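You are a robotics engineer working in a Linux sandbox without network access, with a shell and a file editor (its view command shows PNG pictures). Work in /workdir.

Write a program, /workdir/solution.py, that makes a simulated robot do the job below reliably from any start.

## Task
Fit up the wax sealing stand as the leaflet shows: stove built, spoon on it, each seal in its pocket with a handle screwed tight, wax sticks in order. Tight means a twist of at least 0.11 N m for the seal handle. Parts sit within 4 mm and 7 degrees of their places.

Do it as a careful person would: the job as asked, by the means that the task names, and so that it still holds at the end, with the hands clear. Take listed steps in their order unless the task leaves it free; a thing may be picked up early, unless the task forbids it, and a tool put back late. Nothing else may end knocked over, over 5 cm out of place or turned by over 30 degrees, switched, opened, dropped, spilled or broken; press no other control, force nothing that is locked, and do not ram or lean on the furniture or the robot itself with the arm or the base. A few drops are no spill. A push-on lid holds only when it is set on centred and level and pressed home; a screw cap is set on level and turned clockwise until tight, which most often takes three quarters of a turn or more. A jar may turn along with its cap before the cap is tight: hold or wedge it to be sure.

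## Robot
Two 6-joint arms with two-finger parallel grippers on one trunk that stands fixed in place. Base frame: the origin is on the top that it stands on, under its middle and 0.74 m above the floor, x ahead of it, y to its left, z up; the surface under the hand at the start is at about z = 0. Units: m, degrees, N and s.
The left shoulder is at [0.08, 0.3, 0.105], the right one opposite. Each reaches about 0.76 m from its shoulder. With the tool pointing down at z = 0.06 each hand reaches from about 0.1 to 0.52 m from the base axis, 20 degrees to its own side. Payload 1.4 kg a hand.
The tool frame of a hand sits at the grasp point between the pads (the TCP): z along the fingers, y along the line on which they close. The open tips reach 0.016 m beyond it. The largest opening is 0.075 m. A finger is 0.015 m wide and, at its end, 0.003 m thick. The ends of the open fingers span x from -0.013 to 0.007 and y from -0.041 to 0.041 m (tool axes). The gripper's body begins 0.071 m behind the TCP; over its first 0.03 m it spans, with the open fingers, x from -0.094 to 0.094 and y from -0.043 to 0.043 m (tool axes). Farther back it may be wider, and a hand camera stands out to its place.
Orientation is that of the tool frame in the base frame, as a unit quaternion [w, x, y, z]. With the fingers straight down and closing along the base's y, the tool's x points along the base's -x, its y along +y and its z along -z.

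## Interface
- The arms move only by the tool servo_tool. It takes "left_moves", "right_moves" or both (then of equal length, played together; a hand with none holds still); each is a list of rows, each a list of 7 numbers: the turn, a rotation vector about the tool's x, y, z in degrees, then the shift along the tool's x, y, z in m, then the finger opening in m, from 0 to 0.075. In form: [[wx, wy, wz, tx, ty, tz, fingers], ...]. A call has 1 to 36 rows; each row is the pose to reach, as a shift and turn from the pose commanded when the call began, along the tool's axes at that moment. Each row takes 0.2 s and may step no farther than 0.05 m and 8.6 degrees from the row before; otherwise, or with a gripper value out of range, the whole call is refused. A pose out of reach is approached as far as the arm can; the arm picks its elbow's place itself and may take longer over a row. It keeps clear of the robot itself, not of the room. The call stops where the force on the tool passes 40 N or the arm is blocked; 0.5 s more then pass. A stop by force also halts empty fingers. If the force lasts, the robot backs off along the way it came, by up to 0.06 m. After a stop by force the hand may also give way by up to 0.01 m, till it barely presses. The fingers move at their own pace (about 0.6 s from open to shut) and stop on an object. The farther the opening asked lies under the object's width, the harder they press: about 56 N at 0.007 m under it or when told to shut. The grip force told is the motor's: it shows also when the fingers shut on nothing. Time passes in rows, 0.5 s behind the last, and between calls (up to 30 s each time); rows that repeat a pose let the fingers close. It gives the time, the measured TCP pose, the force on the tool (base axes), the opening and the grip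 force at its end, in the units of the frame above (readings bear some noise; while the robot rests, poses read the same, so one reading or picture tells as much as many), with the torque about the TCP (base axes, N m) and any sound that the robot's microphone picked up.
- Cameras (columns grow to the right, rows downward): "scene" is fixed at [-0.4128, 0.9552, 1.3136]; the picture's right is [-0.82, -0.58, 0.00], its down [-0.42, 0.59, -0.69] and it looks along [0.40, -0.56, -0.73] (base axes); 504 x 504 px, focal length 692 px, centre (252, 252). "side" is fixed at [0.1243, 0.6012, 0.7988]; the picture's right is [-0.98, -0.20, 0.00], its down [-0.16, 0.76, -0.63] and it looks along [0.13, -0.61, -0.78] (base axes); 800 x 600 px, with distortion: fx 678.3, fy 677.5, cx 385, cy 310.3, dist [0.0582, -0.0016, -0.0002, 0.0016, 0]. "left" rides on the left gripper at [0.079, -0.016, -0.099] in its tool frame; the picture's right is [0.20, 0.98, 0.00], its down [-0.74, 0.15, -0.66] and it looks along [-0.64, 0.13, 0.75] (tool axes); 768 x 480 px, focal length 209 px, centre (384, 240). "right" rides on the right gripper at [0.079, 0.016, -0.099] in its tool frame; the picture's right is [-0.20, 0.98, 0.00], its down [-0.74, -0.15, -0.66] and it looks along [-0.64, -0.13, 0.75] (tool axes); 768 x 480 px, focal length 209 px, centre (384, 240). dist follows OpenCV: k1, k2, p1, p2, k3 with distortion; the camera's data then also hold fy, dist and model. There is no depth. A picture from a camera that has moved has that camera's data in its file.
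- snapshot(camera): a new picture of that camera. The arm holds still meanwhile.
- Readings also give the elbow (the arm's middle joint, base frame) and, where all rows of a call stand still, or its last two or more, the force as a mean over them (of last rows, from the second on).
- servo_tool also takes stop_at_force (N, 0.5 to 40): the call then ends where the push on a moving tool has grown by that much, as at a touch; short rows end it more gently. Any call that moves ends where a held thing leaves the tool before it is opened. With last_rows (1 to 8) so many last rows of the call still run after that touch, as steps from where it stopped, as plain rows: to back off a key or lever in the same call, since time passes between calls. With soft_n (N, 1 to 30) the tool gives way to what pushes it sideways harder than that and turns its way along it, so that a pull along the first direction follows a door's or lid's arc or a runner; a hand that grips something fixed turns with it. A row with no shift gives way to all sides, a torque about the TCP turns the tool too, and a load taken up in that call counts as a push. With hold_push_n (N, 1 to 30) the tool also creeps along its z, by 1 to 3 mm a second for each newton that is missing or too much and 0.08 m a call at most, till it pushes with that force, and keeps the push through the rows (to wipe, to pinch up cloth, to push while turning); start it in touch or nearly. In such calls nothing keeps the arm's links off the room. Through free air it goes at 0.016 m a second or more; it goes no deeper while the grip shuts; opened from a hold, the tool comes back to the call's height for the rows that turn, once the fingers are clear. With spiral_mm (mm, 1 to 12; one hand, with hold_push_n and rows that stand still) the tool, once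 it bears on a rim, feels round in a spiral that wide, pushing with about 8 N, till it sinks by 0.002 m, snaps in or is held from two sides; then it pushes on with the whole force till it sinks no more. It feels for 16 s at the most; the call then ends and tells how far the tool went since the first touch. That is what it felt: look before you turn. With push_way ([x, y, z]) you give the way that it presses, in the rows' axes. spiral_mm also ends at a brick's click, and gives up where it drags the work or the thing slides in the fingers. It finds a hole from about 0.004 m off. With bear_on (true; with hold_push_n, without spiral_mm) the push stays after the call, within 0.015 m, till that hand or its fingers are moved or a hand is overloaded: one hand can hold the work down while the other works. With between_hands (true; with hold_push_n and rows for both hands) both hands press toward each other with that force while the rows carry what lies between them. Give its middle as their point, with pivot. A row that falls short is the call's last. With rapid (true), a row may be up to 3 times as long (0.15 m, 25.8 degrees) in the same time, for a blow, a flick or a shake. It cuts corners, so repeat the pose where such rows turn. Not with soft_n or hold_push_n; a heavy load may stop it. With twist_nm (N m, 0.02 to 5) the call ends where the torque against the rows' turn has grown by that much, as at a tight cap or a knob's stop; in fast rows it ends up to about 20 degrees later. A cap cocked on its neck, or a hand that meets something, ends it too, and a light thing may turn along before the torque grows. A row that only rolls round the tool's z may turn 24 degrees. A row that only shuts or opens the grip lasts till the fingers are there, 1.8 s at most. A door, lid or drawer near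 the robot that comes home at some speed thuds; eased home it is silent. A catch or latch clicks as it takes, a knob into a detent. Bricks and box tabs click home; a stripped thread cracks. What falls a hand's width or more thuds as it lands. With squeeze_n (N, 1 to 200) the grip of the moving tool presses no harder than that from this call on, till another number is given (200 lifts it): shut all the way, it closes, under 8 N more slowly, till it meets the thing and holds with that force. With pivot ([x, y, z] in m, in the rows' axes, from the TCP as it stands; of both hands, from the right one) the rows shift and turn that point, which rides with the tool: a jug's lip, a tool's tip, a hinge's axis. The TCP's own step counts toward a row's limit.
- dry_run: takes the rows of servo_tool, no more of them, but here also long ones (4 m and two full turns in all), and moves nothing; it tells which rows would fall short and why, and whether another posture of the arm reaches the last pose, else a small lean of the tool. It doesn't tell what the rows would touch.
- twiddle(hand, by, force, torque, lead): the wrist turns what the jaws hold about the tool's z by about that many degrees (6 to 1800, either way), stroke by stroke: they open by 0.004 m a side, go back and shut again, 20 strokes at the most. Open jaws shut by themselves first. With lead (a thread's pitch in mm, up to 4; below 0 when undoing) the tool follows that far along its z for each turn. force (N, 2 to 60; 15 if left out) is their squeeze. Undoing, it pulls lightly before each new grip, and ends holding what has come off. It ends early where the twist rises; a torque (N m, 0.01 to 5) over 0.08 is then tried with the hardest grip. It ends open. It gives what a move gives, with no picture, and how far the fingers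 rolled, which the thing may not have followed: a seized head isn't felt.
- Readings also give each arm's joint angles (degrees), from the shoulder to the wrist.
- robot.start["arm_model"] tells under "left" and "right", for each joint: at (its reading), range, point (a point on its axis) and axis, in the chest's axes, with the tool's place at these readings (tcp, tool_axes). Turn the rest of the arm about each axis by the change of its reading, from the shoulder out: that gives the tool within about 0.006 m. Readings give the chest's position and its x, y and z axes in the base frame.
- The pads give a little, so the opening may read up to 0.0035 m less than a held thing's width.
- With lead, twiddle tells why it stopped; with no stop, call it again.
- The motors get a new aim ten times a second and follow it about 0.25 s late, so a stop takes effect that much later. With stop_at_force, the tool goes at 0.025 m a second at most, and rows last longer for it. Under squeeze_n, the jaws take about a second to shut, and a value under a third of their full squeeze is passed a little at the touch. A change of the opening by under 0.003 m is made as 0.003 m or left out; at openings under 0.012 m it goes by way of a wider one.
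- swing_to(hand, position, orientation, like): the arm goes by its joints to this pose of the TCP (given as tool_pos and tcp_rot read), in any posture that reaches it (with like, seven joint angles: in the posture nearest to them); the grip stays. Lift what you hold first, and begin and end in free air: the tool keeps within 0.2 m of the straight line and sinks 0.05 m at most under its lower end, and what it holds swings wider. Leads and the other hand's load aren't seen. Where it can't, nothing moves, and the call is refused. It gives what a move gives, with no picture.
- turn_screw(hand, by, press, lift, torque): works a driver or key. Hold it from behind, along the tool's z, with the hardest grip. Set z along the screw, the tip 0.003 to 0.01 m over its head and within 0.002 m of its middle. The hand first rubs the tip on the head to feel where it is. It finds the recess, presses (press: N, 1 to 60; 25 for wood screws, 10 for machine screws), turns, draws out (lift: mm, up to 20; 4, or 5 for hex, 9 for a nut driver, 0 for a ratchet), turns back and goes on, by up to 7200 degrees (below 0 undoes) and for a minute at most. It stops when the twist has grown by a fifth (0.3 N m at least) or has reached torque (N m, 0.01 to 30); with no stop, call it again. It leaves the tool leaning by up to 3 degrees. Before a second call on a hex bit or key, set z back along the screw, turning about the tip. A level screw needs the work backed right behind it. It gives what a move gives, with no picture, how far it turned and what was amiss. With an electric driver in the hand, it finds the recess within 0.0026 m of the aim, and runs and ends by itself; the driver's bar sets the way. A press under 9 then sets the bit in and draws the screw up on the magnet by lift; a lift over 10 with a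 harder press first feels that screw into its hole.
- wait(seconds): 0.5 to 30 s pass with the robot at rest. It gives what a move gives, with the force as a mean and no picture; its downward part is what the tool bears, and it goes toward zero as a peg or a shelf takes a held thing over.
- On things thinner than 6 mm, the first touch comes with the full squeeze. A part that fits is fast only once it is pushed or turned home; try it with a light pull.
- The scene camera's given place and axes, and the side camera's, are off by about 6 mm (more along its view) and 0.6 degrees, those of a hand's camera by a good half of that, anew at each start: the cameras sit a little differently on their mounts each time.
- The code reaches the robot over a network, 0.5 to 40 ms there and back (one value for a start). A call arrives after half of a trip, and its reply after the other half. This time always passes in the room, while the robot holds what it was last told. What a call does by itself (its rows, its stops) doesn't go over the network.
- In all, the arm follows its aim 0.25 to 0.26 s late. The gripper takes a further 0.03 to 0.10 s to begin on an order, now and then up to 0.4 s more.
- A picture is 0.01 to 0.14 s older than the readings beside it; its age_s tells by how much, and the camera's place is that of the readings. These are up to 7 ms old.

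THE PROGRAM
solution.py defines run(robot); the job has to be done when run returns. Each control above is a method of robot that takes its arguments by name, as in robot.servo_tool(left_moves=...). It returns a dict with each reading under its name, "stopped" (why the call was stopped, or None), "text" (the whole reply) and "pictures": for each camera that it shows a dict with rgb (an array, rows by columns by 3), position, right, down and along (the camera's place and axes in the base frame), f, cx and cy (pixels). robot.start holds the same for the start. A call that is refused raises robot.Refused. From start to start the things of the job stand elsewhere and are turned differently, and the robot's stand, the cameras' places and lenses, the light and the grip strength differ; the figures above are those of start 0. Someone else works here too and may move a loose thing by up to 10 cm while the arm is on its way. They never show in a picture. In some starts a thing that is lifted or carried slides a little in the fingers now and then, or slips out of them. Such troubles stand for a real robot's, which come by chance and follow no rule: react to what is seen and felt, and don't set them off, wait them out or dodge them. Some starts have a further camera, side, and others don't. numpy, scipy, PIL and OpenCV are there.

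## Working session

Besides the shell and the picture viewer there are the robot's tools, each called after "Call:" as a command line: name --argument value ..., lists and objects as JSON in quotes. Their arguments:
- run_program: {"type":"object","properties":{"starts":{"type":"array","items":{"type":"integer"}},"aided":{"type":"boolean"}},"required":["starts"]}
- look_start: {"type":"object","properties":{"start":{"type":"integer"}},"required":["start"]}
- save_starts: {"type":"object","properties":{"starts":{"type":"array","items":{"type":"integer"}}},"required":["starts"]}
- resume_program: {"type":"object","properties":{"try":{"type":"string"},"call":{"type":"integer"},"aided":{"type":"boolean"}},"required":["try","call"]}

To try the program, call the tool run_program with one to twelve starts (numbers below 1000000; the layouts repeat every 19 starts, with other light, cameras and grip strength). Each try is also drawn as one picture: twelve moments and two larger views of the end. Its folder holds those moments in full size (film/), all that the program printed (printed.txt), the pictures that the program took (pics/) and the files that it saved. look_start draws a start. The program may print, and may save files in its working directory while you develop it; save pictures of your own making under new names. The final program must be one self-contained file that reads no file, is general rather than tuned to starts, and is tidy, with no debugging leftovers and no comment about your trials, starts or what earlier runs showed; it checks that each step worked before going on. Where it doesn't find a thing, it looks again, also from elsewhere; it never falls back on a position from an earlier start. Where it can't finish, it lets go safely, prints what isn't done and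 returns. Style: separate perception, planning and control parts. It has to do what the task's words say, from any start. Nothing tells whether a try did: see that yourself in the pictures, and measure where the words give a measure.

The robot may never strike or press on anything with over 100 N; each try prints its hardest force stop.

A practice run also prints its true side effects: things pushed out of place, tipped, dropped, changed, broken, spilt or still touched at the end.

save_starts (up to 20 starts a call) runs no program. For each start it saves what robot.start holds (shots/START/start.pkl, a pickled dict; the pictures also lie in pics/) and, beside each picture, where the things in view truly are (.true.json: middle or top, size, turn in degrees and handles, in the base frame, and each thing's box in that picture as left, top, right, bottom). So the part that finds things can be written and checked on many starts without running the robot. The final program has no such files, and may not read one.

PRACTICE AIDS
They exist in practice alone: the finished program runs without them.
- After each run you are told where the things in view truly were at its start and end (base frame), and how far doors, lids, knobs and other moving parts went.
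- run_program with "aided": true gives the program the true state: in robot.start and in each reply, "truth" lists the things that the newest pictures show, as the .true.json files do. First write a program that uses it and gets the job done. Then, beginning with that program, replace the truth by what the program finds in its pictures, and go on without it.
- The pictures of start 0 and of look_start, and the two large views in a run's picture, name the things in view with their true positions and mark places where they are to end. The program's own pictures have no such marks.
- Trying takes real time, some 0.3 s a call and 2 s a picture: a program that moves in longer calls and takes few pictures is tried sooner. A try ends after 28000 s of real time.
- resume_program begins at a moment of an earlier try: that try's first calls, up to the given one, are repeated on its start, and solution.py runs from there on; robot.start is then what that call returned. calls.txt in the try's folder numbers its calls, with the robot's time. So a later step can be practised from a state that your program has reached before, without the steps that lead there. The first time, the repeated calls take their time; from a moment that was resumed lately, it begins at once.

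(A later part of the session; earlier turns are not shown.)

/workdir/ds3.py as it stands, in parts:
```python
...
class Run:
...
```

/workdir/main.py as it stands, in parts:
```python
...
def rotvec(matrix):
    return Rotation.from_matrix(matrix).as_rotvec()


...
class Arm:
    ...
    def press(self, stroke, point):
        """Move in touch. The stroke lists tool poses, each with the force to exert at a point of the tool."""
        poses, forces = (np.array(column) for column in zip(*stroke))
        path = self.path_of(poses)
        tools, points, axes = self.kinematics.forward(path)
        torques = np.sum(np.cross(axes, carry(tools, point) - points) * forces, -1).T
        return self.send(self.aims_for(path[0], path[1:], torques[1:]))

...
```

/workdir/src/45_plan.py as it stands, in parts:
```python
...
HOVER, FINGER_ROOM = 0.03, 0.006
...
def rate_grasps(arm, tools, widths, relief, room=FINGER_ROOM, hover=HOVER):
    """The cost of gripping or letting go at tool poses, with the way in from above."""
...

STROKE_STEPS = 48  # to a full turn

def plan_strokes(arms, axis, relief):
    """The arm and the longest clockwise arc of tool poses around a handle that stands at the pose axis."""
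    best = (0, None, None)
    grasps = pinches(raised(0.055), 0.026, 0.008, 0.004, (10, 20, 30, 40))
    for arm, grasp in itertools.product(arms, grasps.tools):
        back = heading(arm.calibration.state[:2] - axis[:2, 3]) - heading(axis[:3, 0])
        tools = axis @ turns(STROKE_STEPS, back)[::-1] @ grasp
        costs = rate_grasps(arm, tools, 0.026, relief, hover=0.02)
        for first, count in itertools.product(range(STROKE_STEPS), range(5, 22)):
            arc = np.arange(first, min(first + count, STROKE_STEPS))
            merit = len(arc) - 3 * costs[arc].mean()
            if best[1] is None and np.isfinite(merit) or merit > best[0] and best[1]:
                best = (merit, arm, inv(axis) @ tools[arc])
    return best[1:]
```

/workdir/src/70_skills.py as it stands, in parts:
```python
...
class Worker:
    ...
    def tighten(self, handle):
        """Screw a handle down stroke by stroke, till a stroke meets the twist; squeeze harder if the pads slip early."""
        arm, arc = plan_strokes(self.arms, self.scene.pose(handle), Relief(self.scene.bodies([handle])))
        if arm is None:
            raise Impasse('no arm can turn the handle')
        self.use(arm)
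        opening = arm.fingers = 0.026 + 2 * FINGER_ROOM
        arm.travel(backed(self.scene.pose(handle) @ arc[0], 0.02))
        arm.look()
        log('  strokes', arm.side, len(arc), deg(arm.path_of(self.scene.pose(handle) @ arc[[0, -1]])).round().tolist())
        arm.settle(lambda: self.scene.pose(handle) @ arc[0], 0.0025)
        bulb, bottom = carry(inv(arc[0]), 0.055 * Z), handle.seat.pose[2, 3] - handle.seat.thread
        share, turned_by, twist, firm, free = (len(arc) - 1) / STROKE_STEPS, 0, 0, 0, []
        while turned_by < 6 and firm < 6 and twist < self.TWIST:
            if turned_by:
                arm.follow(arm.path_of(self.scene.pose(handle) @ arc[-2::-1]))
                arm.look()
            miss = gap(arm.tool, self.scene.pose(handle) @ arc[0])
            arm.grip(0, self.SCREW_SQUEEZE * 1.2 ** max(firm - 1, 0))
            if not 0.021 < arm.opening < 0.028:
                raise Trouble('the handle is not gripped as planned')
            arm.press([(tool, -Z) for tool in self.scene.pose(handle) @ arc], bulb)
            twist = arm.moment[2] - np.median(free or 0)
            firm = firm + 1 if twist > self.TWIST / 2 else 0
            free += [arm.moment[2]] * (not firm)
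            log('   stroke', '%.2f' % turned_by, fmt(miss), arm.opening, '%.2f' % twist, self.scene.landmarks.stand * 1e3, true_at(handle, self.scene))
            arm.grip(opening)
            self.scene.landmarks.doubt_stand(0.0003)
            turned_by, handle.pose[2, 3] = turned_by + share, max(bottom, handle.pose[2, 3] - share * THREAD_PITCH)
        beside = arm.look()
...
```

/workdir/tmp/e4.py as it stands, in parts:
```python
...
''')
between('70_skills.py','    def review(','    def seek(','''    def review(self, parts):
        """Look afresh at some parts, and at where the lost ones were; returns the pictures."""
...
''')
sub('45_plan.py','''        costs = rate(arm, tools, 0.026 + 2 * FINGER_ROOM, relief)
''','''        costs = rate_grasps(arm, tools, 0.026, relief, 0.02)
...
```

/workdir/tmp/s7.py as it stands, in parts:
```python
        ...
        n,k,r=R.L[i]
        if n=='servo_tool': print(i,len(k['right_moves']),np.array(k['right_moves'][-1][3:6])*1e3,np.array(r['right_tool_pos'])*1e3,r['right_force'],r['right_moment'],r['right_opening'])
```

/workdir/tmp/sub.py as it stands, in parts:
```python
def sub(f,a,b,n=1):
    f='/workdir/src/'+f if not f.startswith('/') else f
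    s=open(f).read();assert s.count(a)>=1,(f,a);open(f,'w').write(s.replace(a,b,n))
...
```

```bash
cd /workdir && cat > tmp/strk.py <<'EOF'
from ds3 import *
np.set_printoptions(suppress=True,precision=1,linewidth=220)
for run in sys.argv[1:]:
    R=Run(run);L=R.L;print(run)
    for i,(n,k,r) in enumerate(L):
        if n=='servo_tool' and 20<k.get('squeeze_n',0)<60 and k.get('squeeze_n')!=55 and i+4<len(L):
            j=i+1
            while L[j][0]!='servo_tool': j+=1
            mv=L[j][1].get('right_moves') or L[j][1].get('left_moves')
            if len(mv)<15: continue
            side='right' if 'right_moves' in L[j][1] else 'left'
            tp=np.array(r[side+'_tool_pos'])
            o=[]
            q=i
            for m in range(i,min(i+9,len(L))):
                if L[m][0]=='dry_run': continue
                T=[t for t in L[m][2].get('truth',[]) if t['name']=='seal handle']
                if not T: o.append('-');continue
                t=min(T,key=lambda t:np.linalg.norm(t['centre']-tp))
                o.append('%s(%.0f %.0f %.0f t%.0f)'%(L[m][0][1],*(t['centre']-R.S)*1e3,t['tilt']))
                if len(o)==5: break
            print(i,' '.join(o),np.array(L[j][2][side+'_force']))
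EOF
./py tmp/strk.py 020_start75 020_start49 | cut -c1-200
```

```text
020_start75
299 e(36 -40 90 t1) e(34 -41 89 t1) e(35 -40 89 t0) e(35 -32 90 t9) n(35 -32 90 t9) [-1.9 -3.1  0.5]
304 e(34 -37 90 t4) e(38 -42 90 t4) e(35 -40 89 t0) e(35 -41 89 t0) n(35 -41 89 t0) [-1.6 -3.1 -0.6]
309 e(34 -41 89 t1) e(35 -40 88 t0) e(35 -40 88 t0) e(35 -32 89 t9) n(35 -32 89 t9) [-1.  -2.1 -1.2]
314 e(36 -40 88 t1) e(35 -41 88 t1) e(35 -40 88 t0) e(35 -32 89 t9) n(35 -32 89 t9) [-2.3 -3.8 -0.4]
319 e(34 -33 89 t8) e(41 -45 89 t8) e(35 -40 87 t0) e(35 -41 87 t0) n(35 -41 87 t0) [-1.5 -3.1 -0.9]
324 e(36 -40 87 t1) e(34 -41 87 t1) e(35 -40 87 t0) e(35 -41 87 t0) n(35 -41 87 t0) [-2.2 -2.9 -0.2]
329 e(36 -41 87 t1) e(35 -41 87 t1) e(35 -40 86 t0) e(35 -32 87 t9) n(35 -32 87 t9) [-2.1 -3.3  0.3]
334 e(35 -32 87 t9) e(41 -45 87 t9) e(35 -40 86 t0) e(34 -32 87 t9) n(34 -32 87 t9) [-1.5 -3.7  1.8]
339 e(34 -32 87 t9) e(41 -44 87 t8) e(35 -40 85 t0) e(35 -33 86 t9) n(35 -33 86 t9) [-1.8 -2.5  0.7]
344 e(34 -36 86 t5) e(39 -43 86 t5) e(35 -40 85 t0) e(35 -41 85 t0) n(35 -41 85 t0) [-1.5 -2.2  0. ]
349 e(36 -40 85 t1) e(35 -40 85 t0) e(35 -40 85 t0) e(35 -33 86 t9) n(35 -33 86 t9) [-2.6 -3.1 -0.1]
354 e(35 -37 85 t4) e(34 -40 85 t1) e(35 -40 85 t0) e(35 -33 86 t9) n(35 -33 86 t9) [-1.3 -3.6 -0.1]
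359 e(34 -33 86 t8) e(35 -40 87 t0) e(35 -40 85 t0) n(35 -40 85 t0) e(35 -40 85 t0) [-2.4 -3.8  0.1]
404 e(37 -106 90 t2) e(34 -106 89 t1) e(35 -106 89 t0) e(35 -106 89 t0) n(35 -106 89 t0) [-1.8 -2.8  0.2]
409 e(36 -106 89 t1) e(35 -106 89 t0) e(35 -106 89 t0) e(35 -106 89 t0) n(35 -106 89 t0) [-1.4 -1.8  0.3]
414 e(35 -106 89 t0) e(35 -106 88 t0) e(35 -106 88 t0) e(35 -106 88 t0) n(35 -106 88 t0) [-0.6 -2.4  0.3]
419 e(36 -106 88 t1) e(34 -106 88 t2) e(35 -106 88 t0) e(35 -106 88 t0) n(35 -106 88 t0) [-1.3 -2.  -0.2]
424 e(35 -106 88 t0) e(35 -107 87 t1) e(35 -106 87 t0) e(35 -106 87 t0) n(35 -106 87 t0) [-1.1 -0.2 -0.1]
429 e(36 -106 87 t1) e(35 -107 87 t1) e(35 -106 87 t0) e(35 -106 87 t0) n(35 -106 87 t0) [-2.  -2.3  0.2]
434 e(36 -106 87 t1) e(34 -107 86 t1) e(35 -106 86 t0) e(35 -106 86 t0) n(35 -106 86 t0) [ 0.1 -3.5  0.1]
439 e(35 -106 86 t0) e(35 -106 86 t1) e(35 -106 86 t0) e(35 -106 86 t0) n(35 -106 86 t0) [-2.6 -3.  -0.5]
444 e(36 -106 86 t1) e(35 -106 85 t0) e(35 -106 85 t0) e(35 -106 85 t0) n(35 -106 85 t0) [-0.4 -2.5  0.2]
449 e(36 -106 85 t1) e(35 -106 85 t0) e(35 -106 85 t0) e(35 -106 85 t0) n(35 -106 85 t0) [-1.4 -3.2  0.6]
454 e(36 -106 85 t1) e(35 -106 85 t0) e(35 -106 85 t0) e(35 -106 85 t0) n(35 -106 85 t0) [-1.6 -2.  -0.3]
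459 e(35 -106 85 t0) e(35 -106 85 t0) e(35 -106 85 t0) n(35 -106 85 t0) e(35 -106 85 t0) [-1.4 -2.4 -0.2]
497 e(-31 -73 90 t2) e(-34 -74 89 t2) e(-33 -73 89 t0) e(-33 -73 89 t0) e(-33 -73 89 t0) [-1.6 -3.4 -0.3]
503 e(-33 -73 89 t0) e(-33 -73 89 t0) e(-33 -73 89 t0) e(-33 -73 89 t0) e(-33 -73 89 t0) [-2.  -2.5 -0.4]
509 e(-32 -73 89 t1) e(-33 -73 88 t1) e(-33 -73 88 t0) e(-33 -73 88 t0) n(-33 -73 88 t0) [-0.5 -2.3 -0.2]
514 e(-32 -73 88 t1) e(-33 -73 88 t0) e(-33 -73 88 t0) e(-33 -73 88 t0) n(-33 -73 88 t0) [-0.9 -2.1 -0.4]
519 e(-32 -73 88 t1) e(-33 -74 87 t1) e(-33 -73 87 t0) e(-33 -73 87 t0) n(-33 -73 87 t0) [-2.  -3.1 -0.3]
524 e(-33 -73 87 t0) e(-33 -73 87 t0) e(-33 -73 87 t0) e(-33 -73 87 t0) n(-33 -73 87 t0) [-0.8 -1.9 -0.6]
529 e(-32 -73 87 t1) e(-33 -74 86 t1) e(-33 -73 86 t0) e(-33 -73 86 t0) n(-33 -73 86 t0) [-2.  -1.7  0.5]
534 e(-32 -73 86 t1) e(-33 -74 86 t1) e(-33 -73 85 t0) e(-33 -73 85 t0) n(-33 -73 85 t0) [-0.7 -2.   0.2]
539 e(-32 -73 86 t1) e(-33 -74 85 t1) e(-33 -73 85 t0) e(-33 -73 85 t0) n(-33 -73 85 t0) [-0.7 -1.9 -0.3]
544 e(-32 -73 85 t1) e(-33 -74 85 t1) e(-33 -73 85 t0) n(-33 -73 85 t0) e(-33 -73 85 t0) [-0.5 -2.3 -0.2]
020_start49
276 e(36 -39 90 t0) e(35 -39 89 t1) e(35 -39 89 t0) e(35 -39 89 t0) n(35 -39 89 t0) [-0.6 -1.4 -0.1]
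281 e(36 -39 89 t1) e(35 -39 89 t0) e(35 -39 89 t0) e(35 -39 89 t0) n(35 -39 89 t0) [-2.8 -1.4  0.9]
286 e(36 -39 89 t1) e(35 -39 88 t1) e(35 -39 88 t0) e(35 -39 88 t0) n(35 -39 88 t0) [-1.5 -3.2 -0.3]
291 e(36 -39 88 t1) e(35 -39 88 t1) e(35 -39 88 t0) e(35 -39 88 t0) n(35 -39 88 t0) [-2.3 -2.5 -0.4]
296 e(36 -39 88 t0) e(35 -39 87 t0) e(35 -39 87 t0) e(35 -39 87 t0) n(35 -39 87 t0) [-1.  -1.1 -0.1]
301 e(36 -39 87 t0) e(35 -39 87 t1) e(35 -39 87 t0) e(35 -39 87 t0) n(35 -39 87 t0) [-1.6 -3.2  0.9]
306 e(36 -39 87 t0) e(35 -40 86 t1) e(35 -39 86 t0) e(35 -39 86 t0) n(35 -39 86 t0) [-2.9 -2.4 -0.5]
311 e(35 -39 86 t1) e(36 -39 86 t1) e(35 -39 85 t0) e(35 -39 85 t0) n(35 -39 85 t0) [-2.1 -2.   0. ]
316 e(35 -39 85 t0) e(35 -39 85 t0) e(35 -39 85 t0) e(35 -39 85 t0) n(35 -39 85 t0) [-0.9 -2.4  0.5]
321 e(36 -39 85 t0) e(35 -39 85 t0) e(35 -39 85 t0) n(35 -39 85 t0) e(35 -39 85 t0) [-1.8 -2.2  0.9]
358 e(38 -105 90 t2) e(34 -106 89 t2) e(36 -105 89 t0) e(36 -105 89 t0) n(36 -105 89 t0) [-2.  -3.   0.7]
363 e(36 -105 89 t0) e(36 -105 89 t0) e(36 -105 89 t0) e(36 -105 89 t0) n(36 -105 89 t0) [-1.6 -1.4  0.1]
368 e(36 -105 89 t0) e(35 -105 88 t0) e(36 -105 88 t0) e(36 -105 88 t0) n(36 -105 88 t0) [-1.3 -2.1  0.5]
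373 e(35 -105 88 t0) e(36 -105 88 t0) e(36 -105 88 t0) e(36 -105 88 t0) n(36 -105 88 t0) [-2.  -2.  -0.4]
378 e(36 -105 88 t0) e(35 -105 87 t0) e(36 -105 87 t0) e(36 -105 87 t0) n(36 -105 87 t0) [-2.1 -1.1 -0.3]
383 e(36 -105 87 t0) e(36 -105 87 t0) e(36 -105 87 t0) e(36 -105 87 t0) n(36 -105 87 t0) [-2.2 -2.3 -0.7]
388 e(36 -105 87 t0) e(36 -105 86 t0) e(36 -105 86 t0) e(36 -105 86 t0) n(36 -105 86 t0) [-2.1 -1.   0.2]
393 e(36 -105 86 t0) e(36 -105 86 t0) e(36 -105 85 t0) e(36 -105 85 t0) n(36 -105 85 t0) [-1.7 -1.4 -0.3]
398 e(36 -105 86 t0) e(35 -105 85 t1) e(36 -105 85 t0) e(36 -105 85 t0) n(36 -105 85 t0) [-1.9 -2.4  0.5]
403 e(36 -105 85 t0) e(36 -105 85 t0) e(36 -105 85 t0) n(36 -105 85 t0) e(36 -105 85 t0) [-1.3 -2.1 -0.5]
445 e(-32 -72 90 t1) e(-33 -73 89 t1) e(-33 -72 89 t0) e(-33 -72 89 t0) n(-33 -72 89 t0) [-0.6 -3.1 -0.3]
450 e(-32 -72 89 t0) e(-33 -73 89 t0) e(-32 -72 89 t0) e(-32 -72 89 t0) e(-32 -72 89 t0) [-2.  -2.   0.2]
456 e(-31 -72 89 t1) e(-33 -73 88 t1) e(-32 -72 88 t0) e(-32 -72 88 t0) n(-32 -72 88 t0) [-1.9 -1.1  0.9]
461 e(-32 -72 88 t0) e(-33 -73 88 t1) e(-32 -72 88 t0) e(-32 -72 88 t0) e(-32 -72 88 t0) [-1.6 -1.3 -0.6]
467 e(-32 -72 88 t0) e(-33 -72 87 t0) e(-32 -72 87 t0) e(-32 -72 87 t0) e(-32 -72 87 t0) [-1.5 -0.7  0. ]
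473 e(-32 -72 87 t1) e(-33 -73 87 t0) e(-32 -72 86 t0) e(-32 -72 86 t0) e(-32 -72 86 t0) [-0.8 -0.7  0.4]
479 e(-32 -72 87 t0) e(-32 -72 86 t0) e(-32 -72 86 t0) e(-32 -72 86 t0) e(-32 -72 86 t0) [-0.3 -0.7  0.7]
485 e(-32 -72 86 t1) e(-33 -73 86 t1) e(-32 -72 85 t0) e(-32 -72 85 t0) n(-32 -72 85 t0) [-2.  -1.6  0.6]
490 e(-32 -72 85 t0) e(-32 -73 85 t0) e(-32 -72 85 t0) e(-32 -72 85 t0) e(-32 -72 85 t0) [-1.1 -1.4  0.2]
496 e(-32 -72 85 t0) e(-33 -72 85 t0) e(-32 -72 85 t0) n(-32 -72 85 t0) e(-32 -72 85 t0) [-1.8 -1.2  0.5]
```

```bash
cd /workdir && cat > tmp/strk2.py <<'EOF'
from ds3 import *
np.set_printoptions(suppress=True,precision=1,linewidth=220)
R=Run('020_start75');L=R.L
for i in range(297,306):
    n,k,r=L[i];mv=k.get('right_moves')
    print(i,n,len(mv) if mv else '',{a:b for a,b in k.items() if 'moves' not in a},r.get('time_s'),r.get('right_joint angles'),r.get('right_opening'))
    if mv and len(mv)>10:
        mv=np.array(mv);Rm=rot(rad(mv[:,:3]));print(deg(np.linalg.norm(rotvec(np.swapaxes(Rm[:-1],1,2)@Rm[1:]),axis=1)))
EOF
./py tmp/strk2.py; sed -n 298,306p runs/020_start75/calls.txt | cut -c1-250
```

```text
297 servo_tool 6 {} 434.8 [29.1, 44.2, 0.0, 48.1, 76.8, 51.1, -74.1] 0.0382
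298 snapshot  {'camera': 'right'} None None None
299 servo_tool 1 {'squeeze_n': 25.0} 436.2 [29.1, 44.1, 0.0, 48.1, 76.9, 51.1, -74.1] 0.0248
300 servo_tool 30 {} 442.7 [47.0, 43.8, 0.0, 48.7, 77.0, 129.6, 70.6] 0.0248
[7.2 3.9 3.9 3.9 3.9 3.8 3.9 3.8 3.8 3.8 3.8 3.8 3.8 3.8 3.8 7.5 4.  4.  7.4 7.4 7.3 7.3 7.2 7.2 7.2 4.5 3.5 0.  0. ]
301 servo_tool 1 {'squeeze_n': 200} 443.7 [47.0, 44.3, 0.0, 48.3, 77.5, 129.6, 70.6] 0.0376
302 servo_tool 34 {} 451.0 [29.2, 44.2, 0.0, 48.3, 77.4, 51.5, -74.4] 0.0376
[5.1 5.2 3.8 3.9 3.8 3.8 3.8 3.8 3.8 3.8 3.8 3.8 3.8 3.8 3.8 3.8 3.8 3.7 4.1 4.  3.8 3.7 7.5 7.4 7.4 7.4 7.4 6.4 3.2 1.3 1.1 0.  0. ]
303 snapshot  {'camera': 'right'} None None None
304 servo_tool 1 {'squeeze_n': 25.0} 452.4 [29.2, 44.2, 0.0, 48.3, 77.3, 51.4, -74.4] 0.0248
305 servo_tool 31 {} 459.2 [47.0, 43.9, 0.0, 48.7, 76.8, 129.3, 70.8] 0.0248
[5.1 5.3 3.9 3.9 3.8 3.9 3.8 3.9 3.8 3.8 3.8 3.8 3.8 3.8 3.8 3.8 7.5 4.  4.  7.4 7.4 7.3 7.3 7.3 7.2 7.2 4.5 3.5 0.  0. ]
298 434.8 s snapshot
299 436.2 s servo_tool
300 442.7 s servo_tool
301 443.7 s servo_tool
302 451.0 s servo_tool
303 451.1 s snapshot
304 452.4 s servo_tool
305 459.2 s servo_tool
306 460.1 s servo_tool
```

```bash
cd /workdir && cat > tmp/e1.py <<'EOF'
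from sub import *
sub('45_plan.py','STROKE_STEPS = 48  # to a full turn','STROKE_STEPS = 64  # to a full turn\nSTROKE_ROOM = 0.01  # beside each finger on the way back')
sub('45_plan.py','rate_grasps(arm, tools, 0.026, relief, hover=0.02)','rate_grasps(arm, tools, 0.026, relief, STROKE_ROOM, 0.02)')
sub('45_plan.py','range(5, 22)','range(7, 29)')
sub('45_plan.py','len(arc) - 3 * costs','len(arc) - 4 * costs')
sub('70_skills.py','opening = arm.fingers = 0.026 + 2 * FINGER_ROOM','opening = arm.fingers = 0.026 + 2 * STROKE_ROOM')
sub('70_skills.py','arm.press([(tool, -Z) for tool','arm.press([(tool, -self.PUSH * Z) for tool')
EOF
./py tmp/e1.py && ./build.sh && timeout 500 ./py tmp/offplan.py 0 1 2 3 4 5 6 7 8 9 10 11 12 14 15 16 17 18 | grep -o "^[0-9]*\|/[a-zA-Z0-9]*" | tr '\n' ' '
```

```text
0 /r28 /r28 /r28 1 /l25 /r27 /r28 2 /r25 /r27 /r28 3 /r27 /r28 /r28 4 /l25 /r27 /r28 5 /r27 /r28 /r28 6 /r28 /r28 /r28 7 /l25 /r27 /r28 8 /r25 /r27 /r28 9 /r28 /r28 /r28 10 /r27 /r28 /r28 11 /r27 /r28 /r28 12 /r28 /r28 /r28 14 /r27 /r28 /r28 15 /r27 /r28 /r28 16 /r28 /r28 /r28 17 /r28 /r28 /r28 18 /l25 /r27 /r28 
```

```bash
cd /workdir && cat src/20_picture.py src/30_fit.py
```

```text
# ====================================================================================================== perception

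class Picture:
    """A hand camera's picture, with the camera's pose in the cell and in the tool."""

    def __init__(self, data, mount, opening):
        self.rgb = cv2.GaussianBlur(data['rgb'].astype(np.float32), (0, 0), 0.6)
        self.focal, self.centre = data['f'], np.array([data['cx'], data['cy']]) - 0.5
        self.size = np.array(self.rgb.shape[1::-1])
        self.mount, self.opening, self.pose = mount, opening, None
        self.blueness = (self.rgb[..., 2] - self.rgb[..., 0]) / (self.rgb.mean(2) + 10)
        self.brightness = np.log(self.rgb[..., 0] + self.rgb[..., 1] + 16)
        self.hand = np.zeros(self.rgb.shape[:2], np.uint8)
        for side, hull in itertools.product((-1, 1), FINGER_HULLS):
            self.fill(self.hand, self.project(on_finger(hull, side, opening), mount))
        self.fill(self.hand, self.project(BODY_HULL, mount))
        self.free = cv2.erode(1 - self.hand, np.ones((9, 9)))

    @staticmethod
    def fill(mask, pixels):
        corners = np.clip(pixels * 16, -1e6, 1e6).round().astype(np.int32)
        cv2.fillConvexPoly(mask, cv2.convexHull(corners), 1, shift=4)

    def project(self, points, pose=None):
        pose = self.pose if pose is None else pose
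        local = (points - pose[..., None, :3, 3]) @ pose[..., :3, :3]
        return self.focal * local[..., :2] / np.maximum(local[..., 2:], 1e-3) + self.centre

    def silhouette(self, bodies, pose=None):
        """The mask of the pixels that shapes at poses cover."""
        pose = self.pose if pose is None else pose
        mask = np.zeros_like(self.hand)
        for shape, place in bodies:
            for solid in shape.solids:
                corners = carry(place, solid.rings.reshape(-1, 3))
                if ((corners - pose[:3, 3]) @ pose[:3, 2]).max() > 0.01:
                    self.fill(mask, self.project(corners, pose))
        return mask

    def leave_out(self, hulls):
        """Take no notice of the pixels that some convex things cover."""
        mask = np.zeros_like(self.hand)
        for hull in hulls:
            self.fill(mask, self.project(hull))
        self.free &= cv2.erode(1 - mask, np.ones((5, 5)))

    def patch(self, corners):
        """The mask of the pixels that a flat convex outline covers."""
        points, mask = along_edges(corners, 0.002)[0], np.zeros_like(self.hand)
        points = points[(points - self.pose[:3, 3]) @ self.pose[:3, 2] > 0.005]
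        if len(points):
            self.fill(mask, self.project(points))
        return mask > 0

    @cached_property
    def tints(self):
        """Each pixel's colour class, and whether an edge runs there."""
        logs = np.log(self.rgb + 6)
        features = logs - logs[..., 1:2] * np.float32([1, 0, 1])
        board = self.patch(at_height(BOARD, BOARD_TOP)) & (self.blueness > 0.1) & (self.free > 0)
        features -= np.median(features[board] if board.any() else features[self.free > 0], 0)
        costs = [np.square((features - np.float32(mean)) / np.float32(spread)).sum(2) + np.float32(2 * np.log(spread).sum())
                 for mean, spread in COLOURS.values()]
        tints, edges = np.argmin(costs, 0), cv2.morphologyEx(self.brightness, cv2.MORPH_GRADIENT, np.ones((3, 3))) > 0.12
        return np.where(edges & (tints == TINT['white']), TINT['rim'], tints).astype(np.uint8), edges

    def sharpness(self, points):
        """How well the picture shows some points: most of them, near, and from above."""
        rays = points - self.pose[:3, 3]
        shown = self.within(self.free, self.project(points)) & ~STAND_SHAPE.solids[0].crosses(points, self.pose[:3, 3])
        return shown.mean() ** 2 * np.sqrt(np.clip(-unit(rays)[:, 2], 0, 1)).mean() / np.linalg.norm(rays, axis=1).mean()

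    def rays(self, pixels):
        return np.c_[(pixels - self.centre) / self.focal, np.ones(len(pixels))]

    def on_level(self, pixels, z):
        """Where the rays through pixels meet a level plane."""
        rays = self.rays(pixels) @ self.pose[:3, :3].T
        return self.pose[:3, 3] + rays * (z - self.pose[2, 3]) / np.minimum(rays[:, 2:], -1e-3)

    def within(self, mask, pixels):
        index = pixels.round().astype(int)
        inside = ((index > 4) & (index < self.size - 5)).all(1)
        inside[inside] = mask[index[inside, 1], index[inside, 0]] > 0
        return inside

    def shows(self, points, distance, poses=None):
        """Which points the camera sees from well above and within a distance, here or at each of other poses."""
        poses = self.pose if poses is None else poses
        eyes = np.broadcast_to(poses[..., None, :3, 3], poses.shape[:-2] + points.shape)
        rays, pixels = points - eyes, self.project(points, poses)
        shown = (np.linalg.norm(rays, axis=-1) < distance) & (unit(rays)[..., 2] < -0.68)
        shown[shown] = self.within(cv2.erode(self.free, np.ones((31, 31)), borderValue=0), pixels[shown])
        if shown.any():
            shown[shown] = ~STAND_SHAPE.solids[0].crosses((eyes + rays)[shown], eyes[shown])
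        return shown

    def edge_frames(self, points, directions, pose):
        """Pixels of edge points, the edges' directions in the picture, and pixels per metre along them."""
        pixels = self.project(points, pose)
        tangents = (self.project(points + 1e-4 * directions, pose) - pixels) / 1e-4
        return pixels, unit(tangents), np.linalg.norm(tangents, axis=1)

    def misfit(self, pose, points, seen, normals):
        """Pixel distances of points from their seen edges, and how a nudge of the camera changes them."""
        offsets = points - pose[:3, 3]
        local = offsets @ pose[:3, :3]
        plane = local[:, :2] / local[:, 2:]
        slope = np.c_[normals, -np.sum(normals * plane, 1)] * (self.focal / local[:, 2:]) @ pose[:3, :3].T
        return np.sum((self.focal * plane + self.centre - seen) * normals, 1), -np.c_[slope, np.cross(offsets, slope)]


def sharpest(pictures, kind, pose):
    """The few pictures that show a part at a pose best."""
    return sorted(pictures, key=lambda picture: -picture.sharpness(carry(pose, kind.spots[:, :3])))[:4]


def normals_of(tangents):
    return np.c_[tangents[:, 1], -tangents[:, 0]]


def profiles(image, pixels, tangents, across, along=(-0.8, 0.0, 0.8)):
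    """The image's values across edges, averaged along them: edge x place x channel."""
    along = np.broadcast_to(along, (len(pixels), np.shape(along)[-1]))
    places = (pixels[:, None, None] + tangents[:, None, None] * along[:, :, None, None]
              + normals_of(tangents)[:, None, None] * across[:, None]).astype(np.float32)
    values = cv2.remap(image, places.reshape(len(pixels), -1, 2), None, cv2.INTER_LINEAR, None, cv2.BORDER_REPLICATE)
    return values.reshape(places.shape[:3] + (-1,)).mean(1)


def peaks(places, strengths):
    """Place and height of each row's peak; the height is 0 where the row only rises toward an end."""
    k = np.clip(strengths.argmax(1), 1, strengths.shape[1] - 2)
    before, top, after = (strengths[np.arange(len(k)), k + i] for i in (-1, 0, 1))
    fraction = np.clip(0.5 * (before - after) / np.minimum(before - 2 * top + after, -1e-9), -1, 1)
    return places[k] + fraction * (places[1] - places[0]), np.where(top >= np.maximum(before, after), top, 0)


def find_steps(image, pixels, tangents, reach, relative=True):
    """The strongest colour step across each predicted edge: its pixel and its strength."""
    across = np.arange(-reach - 1, reach + 1.01, 0.5)
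    values = profiles(image, pixels, tangents, across)
    steps = np.linalg.norm(values[:, 2:] - values[:, :-2], axis=2)
    offsets, strengths = peaks(across[1:-1], steps / (values.mean((1, 2))[:, None] + 15) if relative else steps)
    return pixels + normals_of(tangents) * offsets[:, None], strengths


def find_lines(image, pixels, tangents, reach, lengths):
    """The brightest thin line across each predicted one: its pixel and its strength."""
    across = np.arange(-reach - 2.5, reach + 2.51, 0.5)
    values = profiles(image, pixels, tangents, across, np.outer(lengths, np.linspace(-0.5, 0.5, 11)))[..., 0]
    left, right = values[:, 4:-4] - values[:, :-8], values[:, 4:-4] - values[:, 8:]
    offsets, strengths = peaks(across[4:-4], 0.5 * np.minimum(left, right) + 0.25 * (left + right))
    return pixels + normals_of(tangents) * offsets[:, None], strengths


def robust_weights(errors, reach):
    scale = max(reach, 0.4)
    return 1 / (1 + (errors / scale) ** 2) ** (2 if scale < 1 else 1) / max(scale, 0.6) ** 2


def fit_mount(pictures, mount):
    """Where the camera truly sits in the tool, from the outlines of the open fingers."""
    outlines = [along_edges(on_finger(FINGER_OUTLINE, side, pictures[0].opening)[::side], 0.003, False, 0.0005)
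                for side in (-1, 1)]
    points, directions = (np.vstack(column) for column in zip(*outlines))
    mean = np.mean([picture.rgb for picture in pictures], 0)
    picture = pictures[0]

    def contrast(pose):
        pixels, tangents, _ = picture.edge_frames(points, directions, pose)
        values = profiles(mean, pixels, tangents, np.array([-2.5, 2.5]), [0.0])
        return np.minimum(np.linalg.norm(values[:, 0] - values[:, 1], axis=1), 30).sum()

    spread = np.linspace(-0.008, 0.008, 9)
    mount = max((shifted(mount, step) for step in itertools.product(spread, spread, 1.2 * spread)), key=contrast)
    for reach in (4, 3, 2, 2):
        pixels, tangents, _ = picture.edge_frames(points, directions, mount)
        seen, strengths = find_steps(mean, pixels, tangents, reach)
        for _ in range(3):
            errors, slopes = picture.misfit(mount, points, seen, normals_of(tangents))
            weighted = slopes[:, :3].T * (robust_weights(errors, reach / 4) * (strengths > 0.04))
            mount = shifted(mount, -np.linalg.solve(weighted @ slopes[:, :3] + 1e4 * np.eye(3), weighted @ errors))
    return mount


class Landmarks:
    """The edges of the stand, the racks and the board and the board's grid lines, by which pictures are located.
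    The stand is loose on the board, so its x, y and turn are estimated along with each picture."""

    OPENING, RIM, RACK, BORDER, LINE = range(5)

    def __init__(self):
        # Each group has its edges, its kind, and +1 or -1 if only the edges far from or near to the camera count.
        groups = [(along_edges(at_height(corners, STAND_TOP), 0.004), self.OPENING, 0) for corners in OPENINGS]
        groups.append((along_edges(at_height(STAND, STAND_TOP), 0.008, margin=0.01), self.RIM, 1))
        groups += [(along_edges(at_height(rack, z), 0.005, margin=0.002), self.RACK, side)
                   for rack in RACKS for z, side in [(RACK_TOP, 1), (BOARD_TOP, -1)]]
        groups.append((along_edges(at_height(BOARD, BOARD_TOP), 0.012), self.BORDER, 0))
        xs, ys = np.arange(-0.21, 0.1, GRID), np.arange(-0.36, 0.37, GRID)
        lines = [[(x, ys[0]), (x, ys[-1])] for x in xs] + [[(xs[0], y), (xs[-1], y)] for y in ys]
        groups += [(along_edges(at_height(line, BOARD_TOP), GRID, False), self.LINE, 0) for line in lines]
        self.points, self.directions = (np.vstack([group[0][i] for group in groups]) for i in (0, 1))
        self.kinds, self.sides = (np.concatenate([np.full(len(group[0][0]), group[i]) for group in groups]) for i in (1, 2))
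        self.stand, self.stand_doubt = np.zeros(3), np.zeros((3, 3))

    def doubt_stand(self, shift):
        self.stand_doubt = self.stand_doubt + np.diag([shift, shift, shift / 0.1]) ** 2

    def placed(self, stand):
        return np.where(self.kinds[:, None] <= self.RIM, carry(level_frame(*stand), self.points), self.points)

    def match(self, picture, pose, stand, reach, bare, mat):
        """Which landmarks are in view, the pixels where they are seen, their normals, and whether they were found."""
        points, kinds = self.placed(stand), self.kinds
        pixels, tangents, scale = picture.edge_frames(points, self.directions, pose)
        rays = points - pose[:3, 3]
        distance = np.linalg.norm(rays, axis=1)
        crossing = pose[:3, 3] + rays * (STAND_TOP - pose[2, 3]) / np.minimum(rays[:, 2:], -1e-3)
        behind = (np.abs(carry(inv(level_frame(*stand)), [crossing, points])[..., :2]) < STAND[0]).all(2).any(0)
        across = np.cross(self.directions, Z)
        spacing = np.abs(np.sum((picture.project(points + GRID * across, pose) - pixels) * normals_of(tangents), 1))
        usable = (picture.within(bare, pixels) & (rays @ pose[:3, 2] > 0.02) & (distance < 0.4)
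                  & (-rays[:, 2] > 0.2 * distance) & ~(behind & (kinds > self.RIM)) & (self.sides * np.sum(rays * across, 1) >= 0)
                  & ((kinds != self.LINE) | (picture.within(mat, pixels) & (spacing > max(8, 2 * reach)))))
        seen, found = pixels.copy(), np.zeros(len(points), bool)
        chosen = usable & (kinds <= self.RACK)
        if chosen.any():
            seen[chosen], strengths = find_steps(picture.rgb, pixels[chosen], tangents[chosen], reach)
            found[chosen] = strengths > 0.08
        chosen = usable & (kinds == self.BORDER)
        if chosen.any():
            seen[chosen], strengths = find_steps(picture.blueness, pixels[chosen], tangents[chosen], reach, False)
            found[chosen] = strengths > 0.04
        chosen = usable & (kinds == self.LINE)
        if chosen.any():
            seen[chosen], strengths = find_lines(picture.brightness, pixels[chosen], tangents[chosen], reach,
                                                 0.75 * GRID * scale[chosen])
            found[chosen] = (strengths > 0.006) & (strengths < 0.2)
        return usable, seen[usable], normals_of(tangents[usable]), found[usable]

    def locate(self, picture, guess, covariance, bodies):
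        """The step from the guess to the camera's pose and the information on it; None if too few landmarks agree."""
        bare = picture.free & cv2.erode(1 - picture.silhouette(bodies, guess), np.ones((7, 7)))
        mat = cv2.erode((picture.blueness > 0.12).astype(np.uint8), np.ones((7, 7)))
        self.doubt_stand(0.0001)
        covariance = block_diag(covariance, self.stand_doubt)
        stiffness, draws = np.linalg.inv(covariance), np.random.default_rng(0)
        vague = np.diag(covariance) @ np.repeat([1, 0.04, 0.5, 0], [3, 3, 2, 1]) > 0.004 ** 2
        results = []
        for attempt in range(12 if vague else 1):
            step = draws.multivariate_normal(np.zeros(9), covariance) * (attempt > 0)
            for reach in (8, 6, 4, 3, 3) if vague else (5, 3, 2):
                usable, seen, normals, found = self.match(picture, nudged(guess, step[:6]), self.stand + step[6:],
                                                          reach, bare, mat)
                for scale in (reach / 2, reach / 4, reach / 6):
                    points, kinds = self.placed(self.stand + step[6:])[usable], self.kinds[usable]
                    errors, slopes = picture.misfit(nudged(guess, step[:6]), points, seen, normals)
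                    by_stand = -np.c_[slopes[:, :2], np.cross(points, slopes[:, :3])[:, 2]]
                    slopes = np.c_[slopes, by_stand * (kinds[:, None] <= self.RIM)]
                    weighted = slopes.T * (robust_weights(errors, scale) * found / 4)
                    information = weighted @ slopes
                    step = step - np.linalg.solve(information + stiffness, weighted @ errors + stiffness @ step)
            counts = np.bincount(kinds[found & (np.abs(errors) < 0.7)], minlength=5)
            results.append((counts @ [2, 2, 2, 2, 1] - 2 * step @ stiffness @ step, step, information + stiffness, counts))
        _, step, information, picture.counts = max(results, key=lambda result: result[0])
        if picture.counts.sum() < 30:
            return None
        left = np.linalg.inv(information)
        self.stand, self.stand_doubt = self.stand + step[6:], left[6:, 6:]
        return step[:6], np.linalg.inv(left[:6, :6]) - stiffness[:6, :6]

    @staticmethod
    def search(picture, guess, spread):
        """A rough camera pose, from the patches of brown stand and blue board alone."""
        pixels = np.mgrid[0:picture.size[0]:9, 0:picture.size[1]:9].reshape(2, -1).T
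        rays = picture.rays(pixels)
        keep = picture.within(picture.free, pixels) & (unit(rays) @ guess[2, :3] < -0.35)
        rays, blueness = rays[keep], picture.blueness[pixels[keep, 1], pixels[keep, 0]]
        blue, brown = blueness > 0.1, blueness < -0.3

        def agreement(step):
            pose = nudged(guess, step)
            directions = rays @ pose[:3, :3].T
            slopes = directions[:, :2] / directions[:, 2:]
            top, foot = (pose[:2, 3] + slopes * (z - pose[2, 3]) for z in (STAND_TOP, BOARD_TOP))
            stand = (np.abs(top) < STAND[0]).all(1) | (np.abs(foot) < STAND[0]).all(1)
            board = ((foot < BOARD[0]) & (foot > BOARD[2])).all(1) & ~stand
            return (np.sum(board == blue) + np.sum(stand == brown)) / (2 * len(rays))

        draws, mean, covariance = np.random.default_rng(0), np.zeros(6), np.diag(np.square(spread))
        for _ in range(14):
            steps = draws.multivariate_normal(mean, covariance, 250)
            scores = np.array([agreement(step) - 0.001 * np.sum((step / spread) ** 2) for step in steps])
            elite = steps[np.argsort(-scores)[:30]]
            mean, covariance = elite.mean(0), 0.25 * covariance + np.cov(elite.T)
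        return nudged(guess, mean), agreement(mean)


def match_edges(shape, pose, picture, camera, reach, screens):
    """A shape's edge points in view, the pixels where they are seen, their normals and their strengths."""
    points, directions = shape.outline(carry(inv(pose), camera[:3, 3]))
    outer = carry(pose, points)
    pixels, tangents, _ = picture.edge_frames(outer, directions @ pose[:3, :3].T, camera)
    shown = picture.within(picture.free, pixels) & ((outer - camera[:3, 3]) @ camera[:3, 2] > 0.02)
    for screen, place in screens:
        if shown.any():
            shown[shown] = ~screen.crosses(carry(inv(place), outer[shown]), carry(inv(place), camera[:3, 3]))
    if not shown.any():
        return points[shown], pixels[shown], pixels[shown], np.zeros(0)
    seen, strengths = find_steps(picture.rgb, pixels[shown], tangents[shown], reach)
    return points[shown], seen, normals_of(tangents[shown]), strengths


BORNE_OUT = 0.32  # the least support that a part has where it truly is


@dataclass
class Fit:
    pose: np.ndarray
    covariance: np.ndarray
    count: int      # edge points in view
    support: float  # the share of them that the pictures bear out


def fit_shape(shape, guess, covariance, views, screens=(), play=0.0005, reaches=(4, 3, 2, 1.5), start=None):
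    """Fit a shape's edges to views, given as pictures with camera poses that may each be off by some play.
    Screens are shapes that may hide it."""
    stiffness = block_diag(np.linalg.inv(covariance), np.eye(3 * len(views)) / play ** 2)
    pose, offsets = guess if start is None else start, np.zeros((len(views), 3))
    for reach in reaches:
        matches = [match_edges(shape, pose, picture, shifted(camera, offset), reach, screens)
                   for (picture, camera), offset in zip(views, offsets)]
        levers, strengths = np.vstack([match[0] for match in matches]), np.concatenate([match[3] for match in matches])
        for scale in (reach / 2, reach / 3, reach / 4):
            errors, slopes = zip(*[picture.misfit(shifted(camera, offset), carry(pose, points), seen, normals)
                                   for (picture, camera), offset, (points, seen, normals, _) in zip(views, offsets, matches)])
            errors, by_views, slopes = np.concatenate(errors), block_diag(*[s[:, :3] for s in slopes]), -np.vstack(slopes)[:, :3]
            slopes = np.c_[slopes, np.cross(levers @ pose[:3, :3].T, slopes), by_views]
            weighted = slopes.T * (robust_weights(errors, scale) * np.clip(strengths / 0.15 - 0.3, 0, 1) / 6)
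            left = np.linalg.inv(weighted @ slopes + stiffness)
            step = -left @ (weighted @ errors + stiffness @ np.r_[gap(pose, guess), offsets.ravel()])
            pose, offsets = nudged(pose, step[:6]), offsets + step[6:].reshape(-1, 3)
    borne_out = np.clip(strengths / 0.1 - 0.4, 0, 1) * np.exp(-(errors / 0.9) ** 2)
    return Fit(pose, left[:6, :6], len(errors), borne_out.sum() / (len(errors) + 3))


def fit_in_hand(kind, pose, views, screens, tries):
    """Two fits of a held part, all in the tool's frame: where it was, and the best of some tries as if it had slid."""
    def attempt(slide, turn, **options):
        covariance = doubt([slide, 0.0003, slide], [0.5, turn, 0.5], lever=-pose[:3, 3])
        if kind.roller is not None:
            covariance += doubt([0] * 3, [2 * turn, 0, 0], pose[:3, :3], pose[:3, :3] @ kind.roller)
        if options:
            step = draws.multivariate_normal(np.zeros(6), covariance / 2)
            options['start'] = nudged(options['start'], step * draws.choice([0.4, 1]))
        return fit_shape(kind.shape, pose, covariance, views, screens, 0.0001, **options)

    kept = best = attempt(0.0007, 1.5)
    draws = np.random.default_rng(0)
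    for _ in range(tries * (kept.support < 0.75)):
        fit = attempt(0.004, 8, start=best.pose, reaches=(8, 5, 3, 2, 1.5)[draws.integers(3):])
        best = fit if fit.support > best.support and fit.count > 0.7 * kept.count else best
    return kept, best
```

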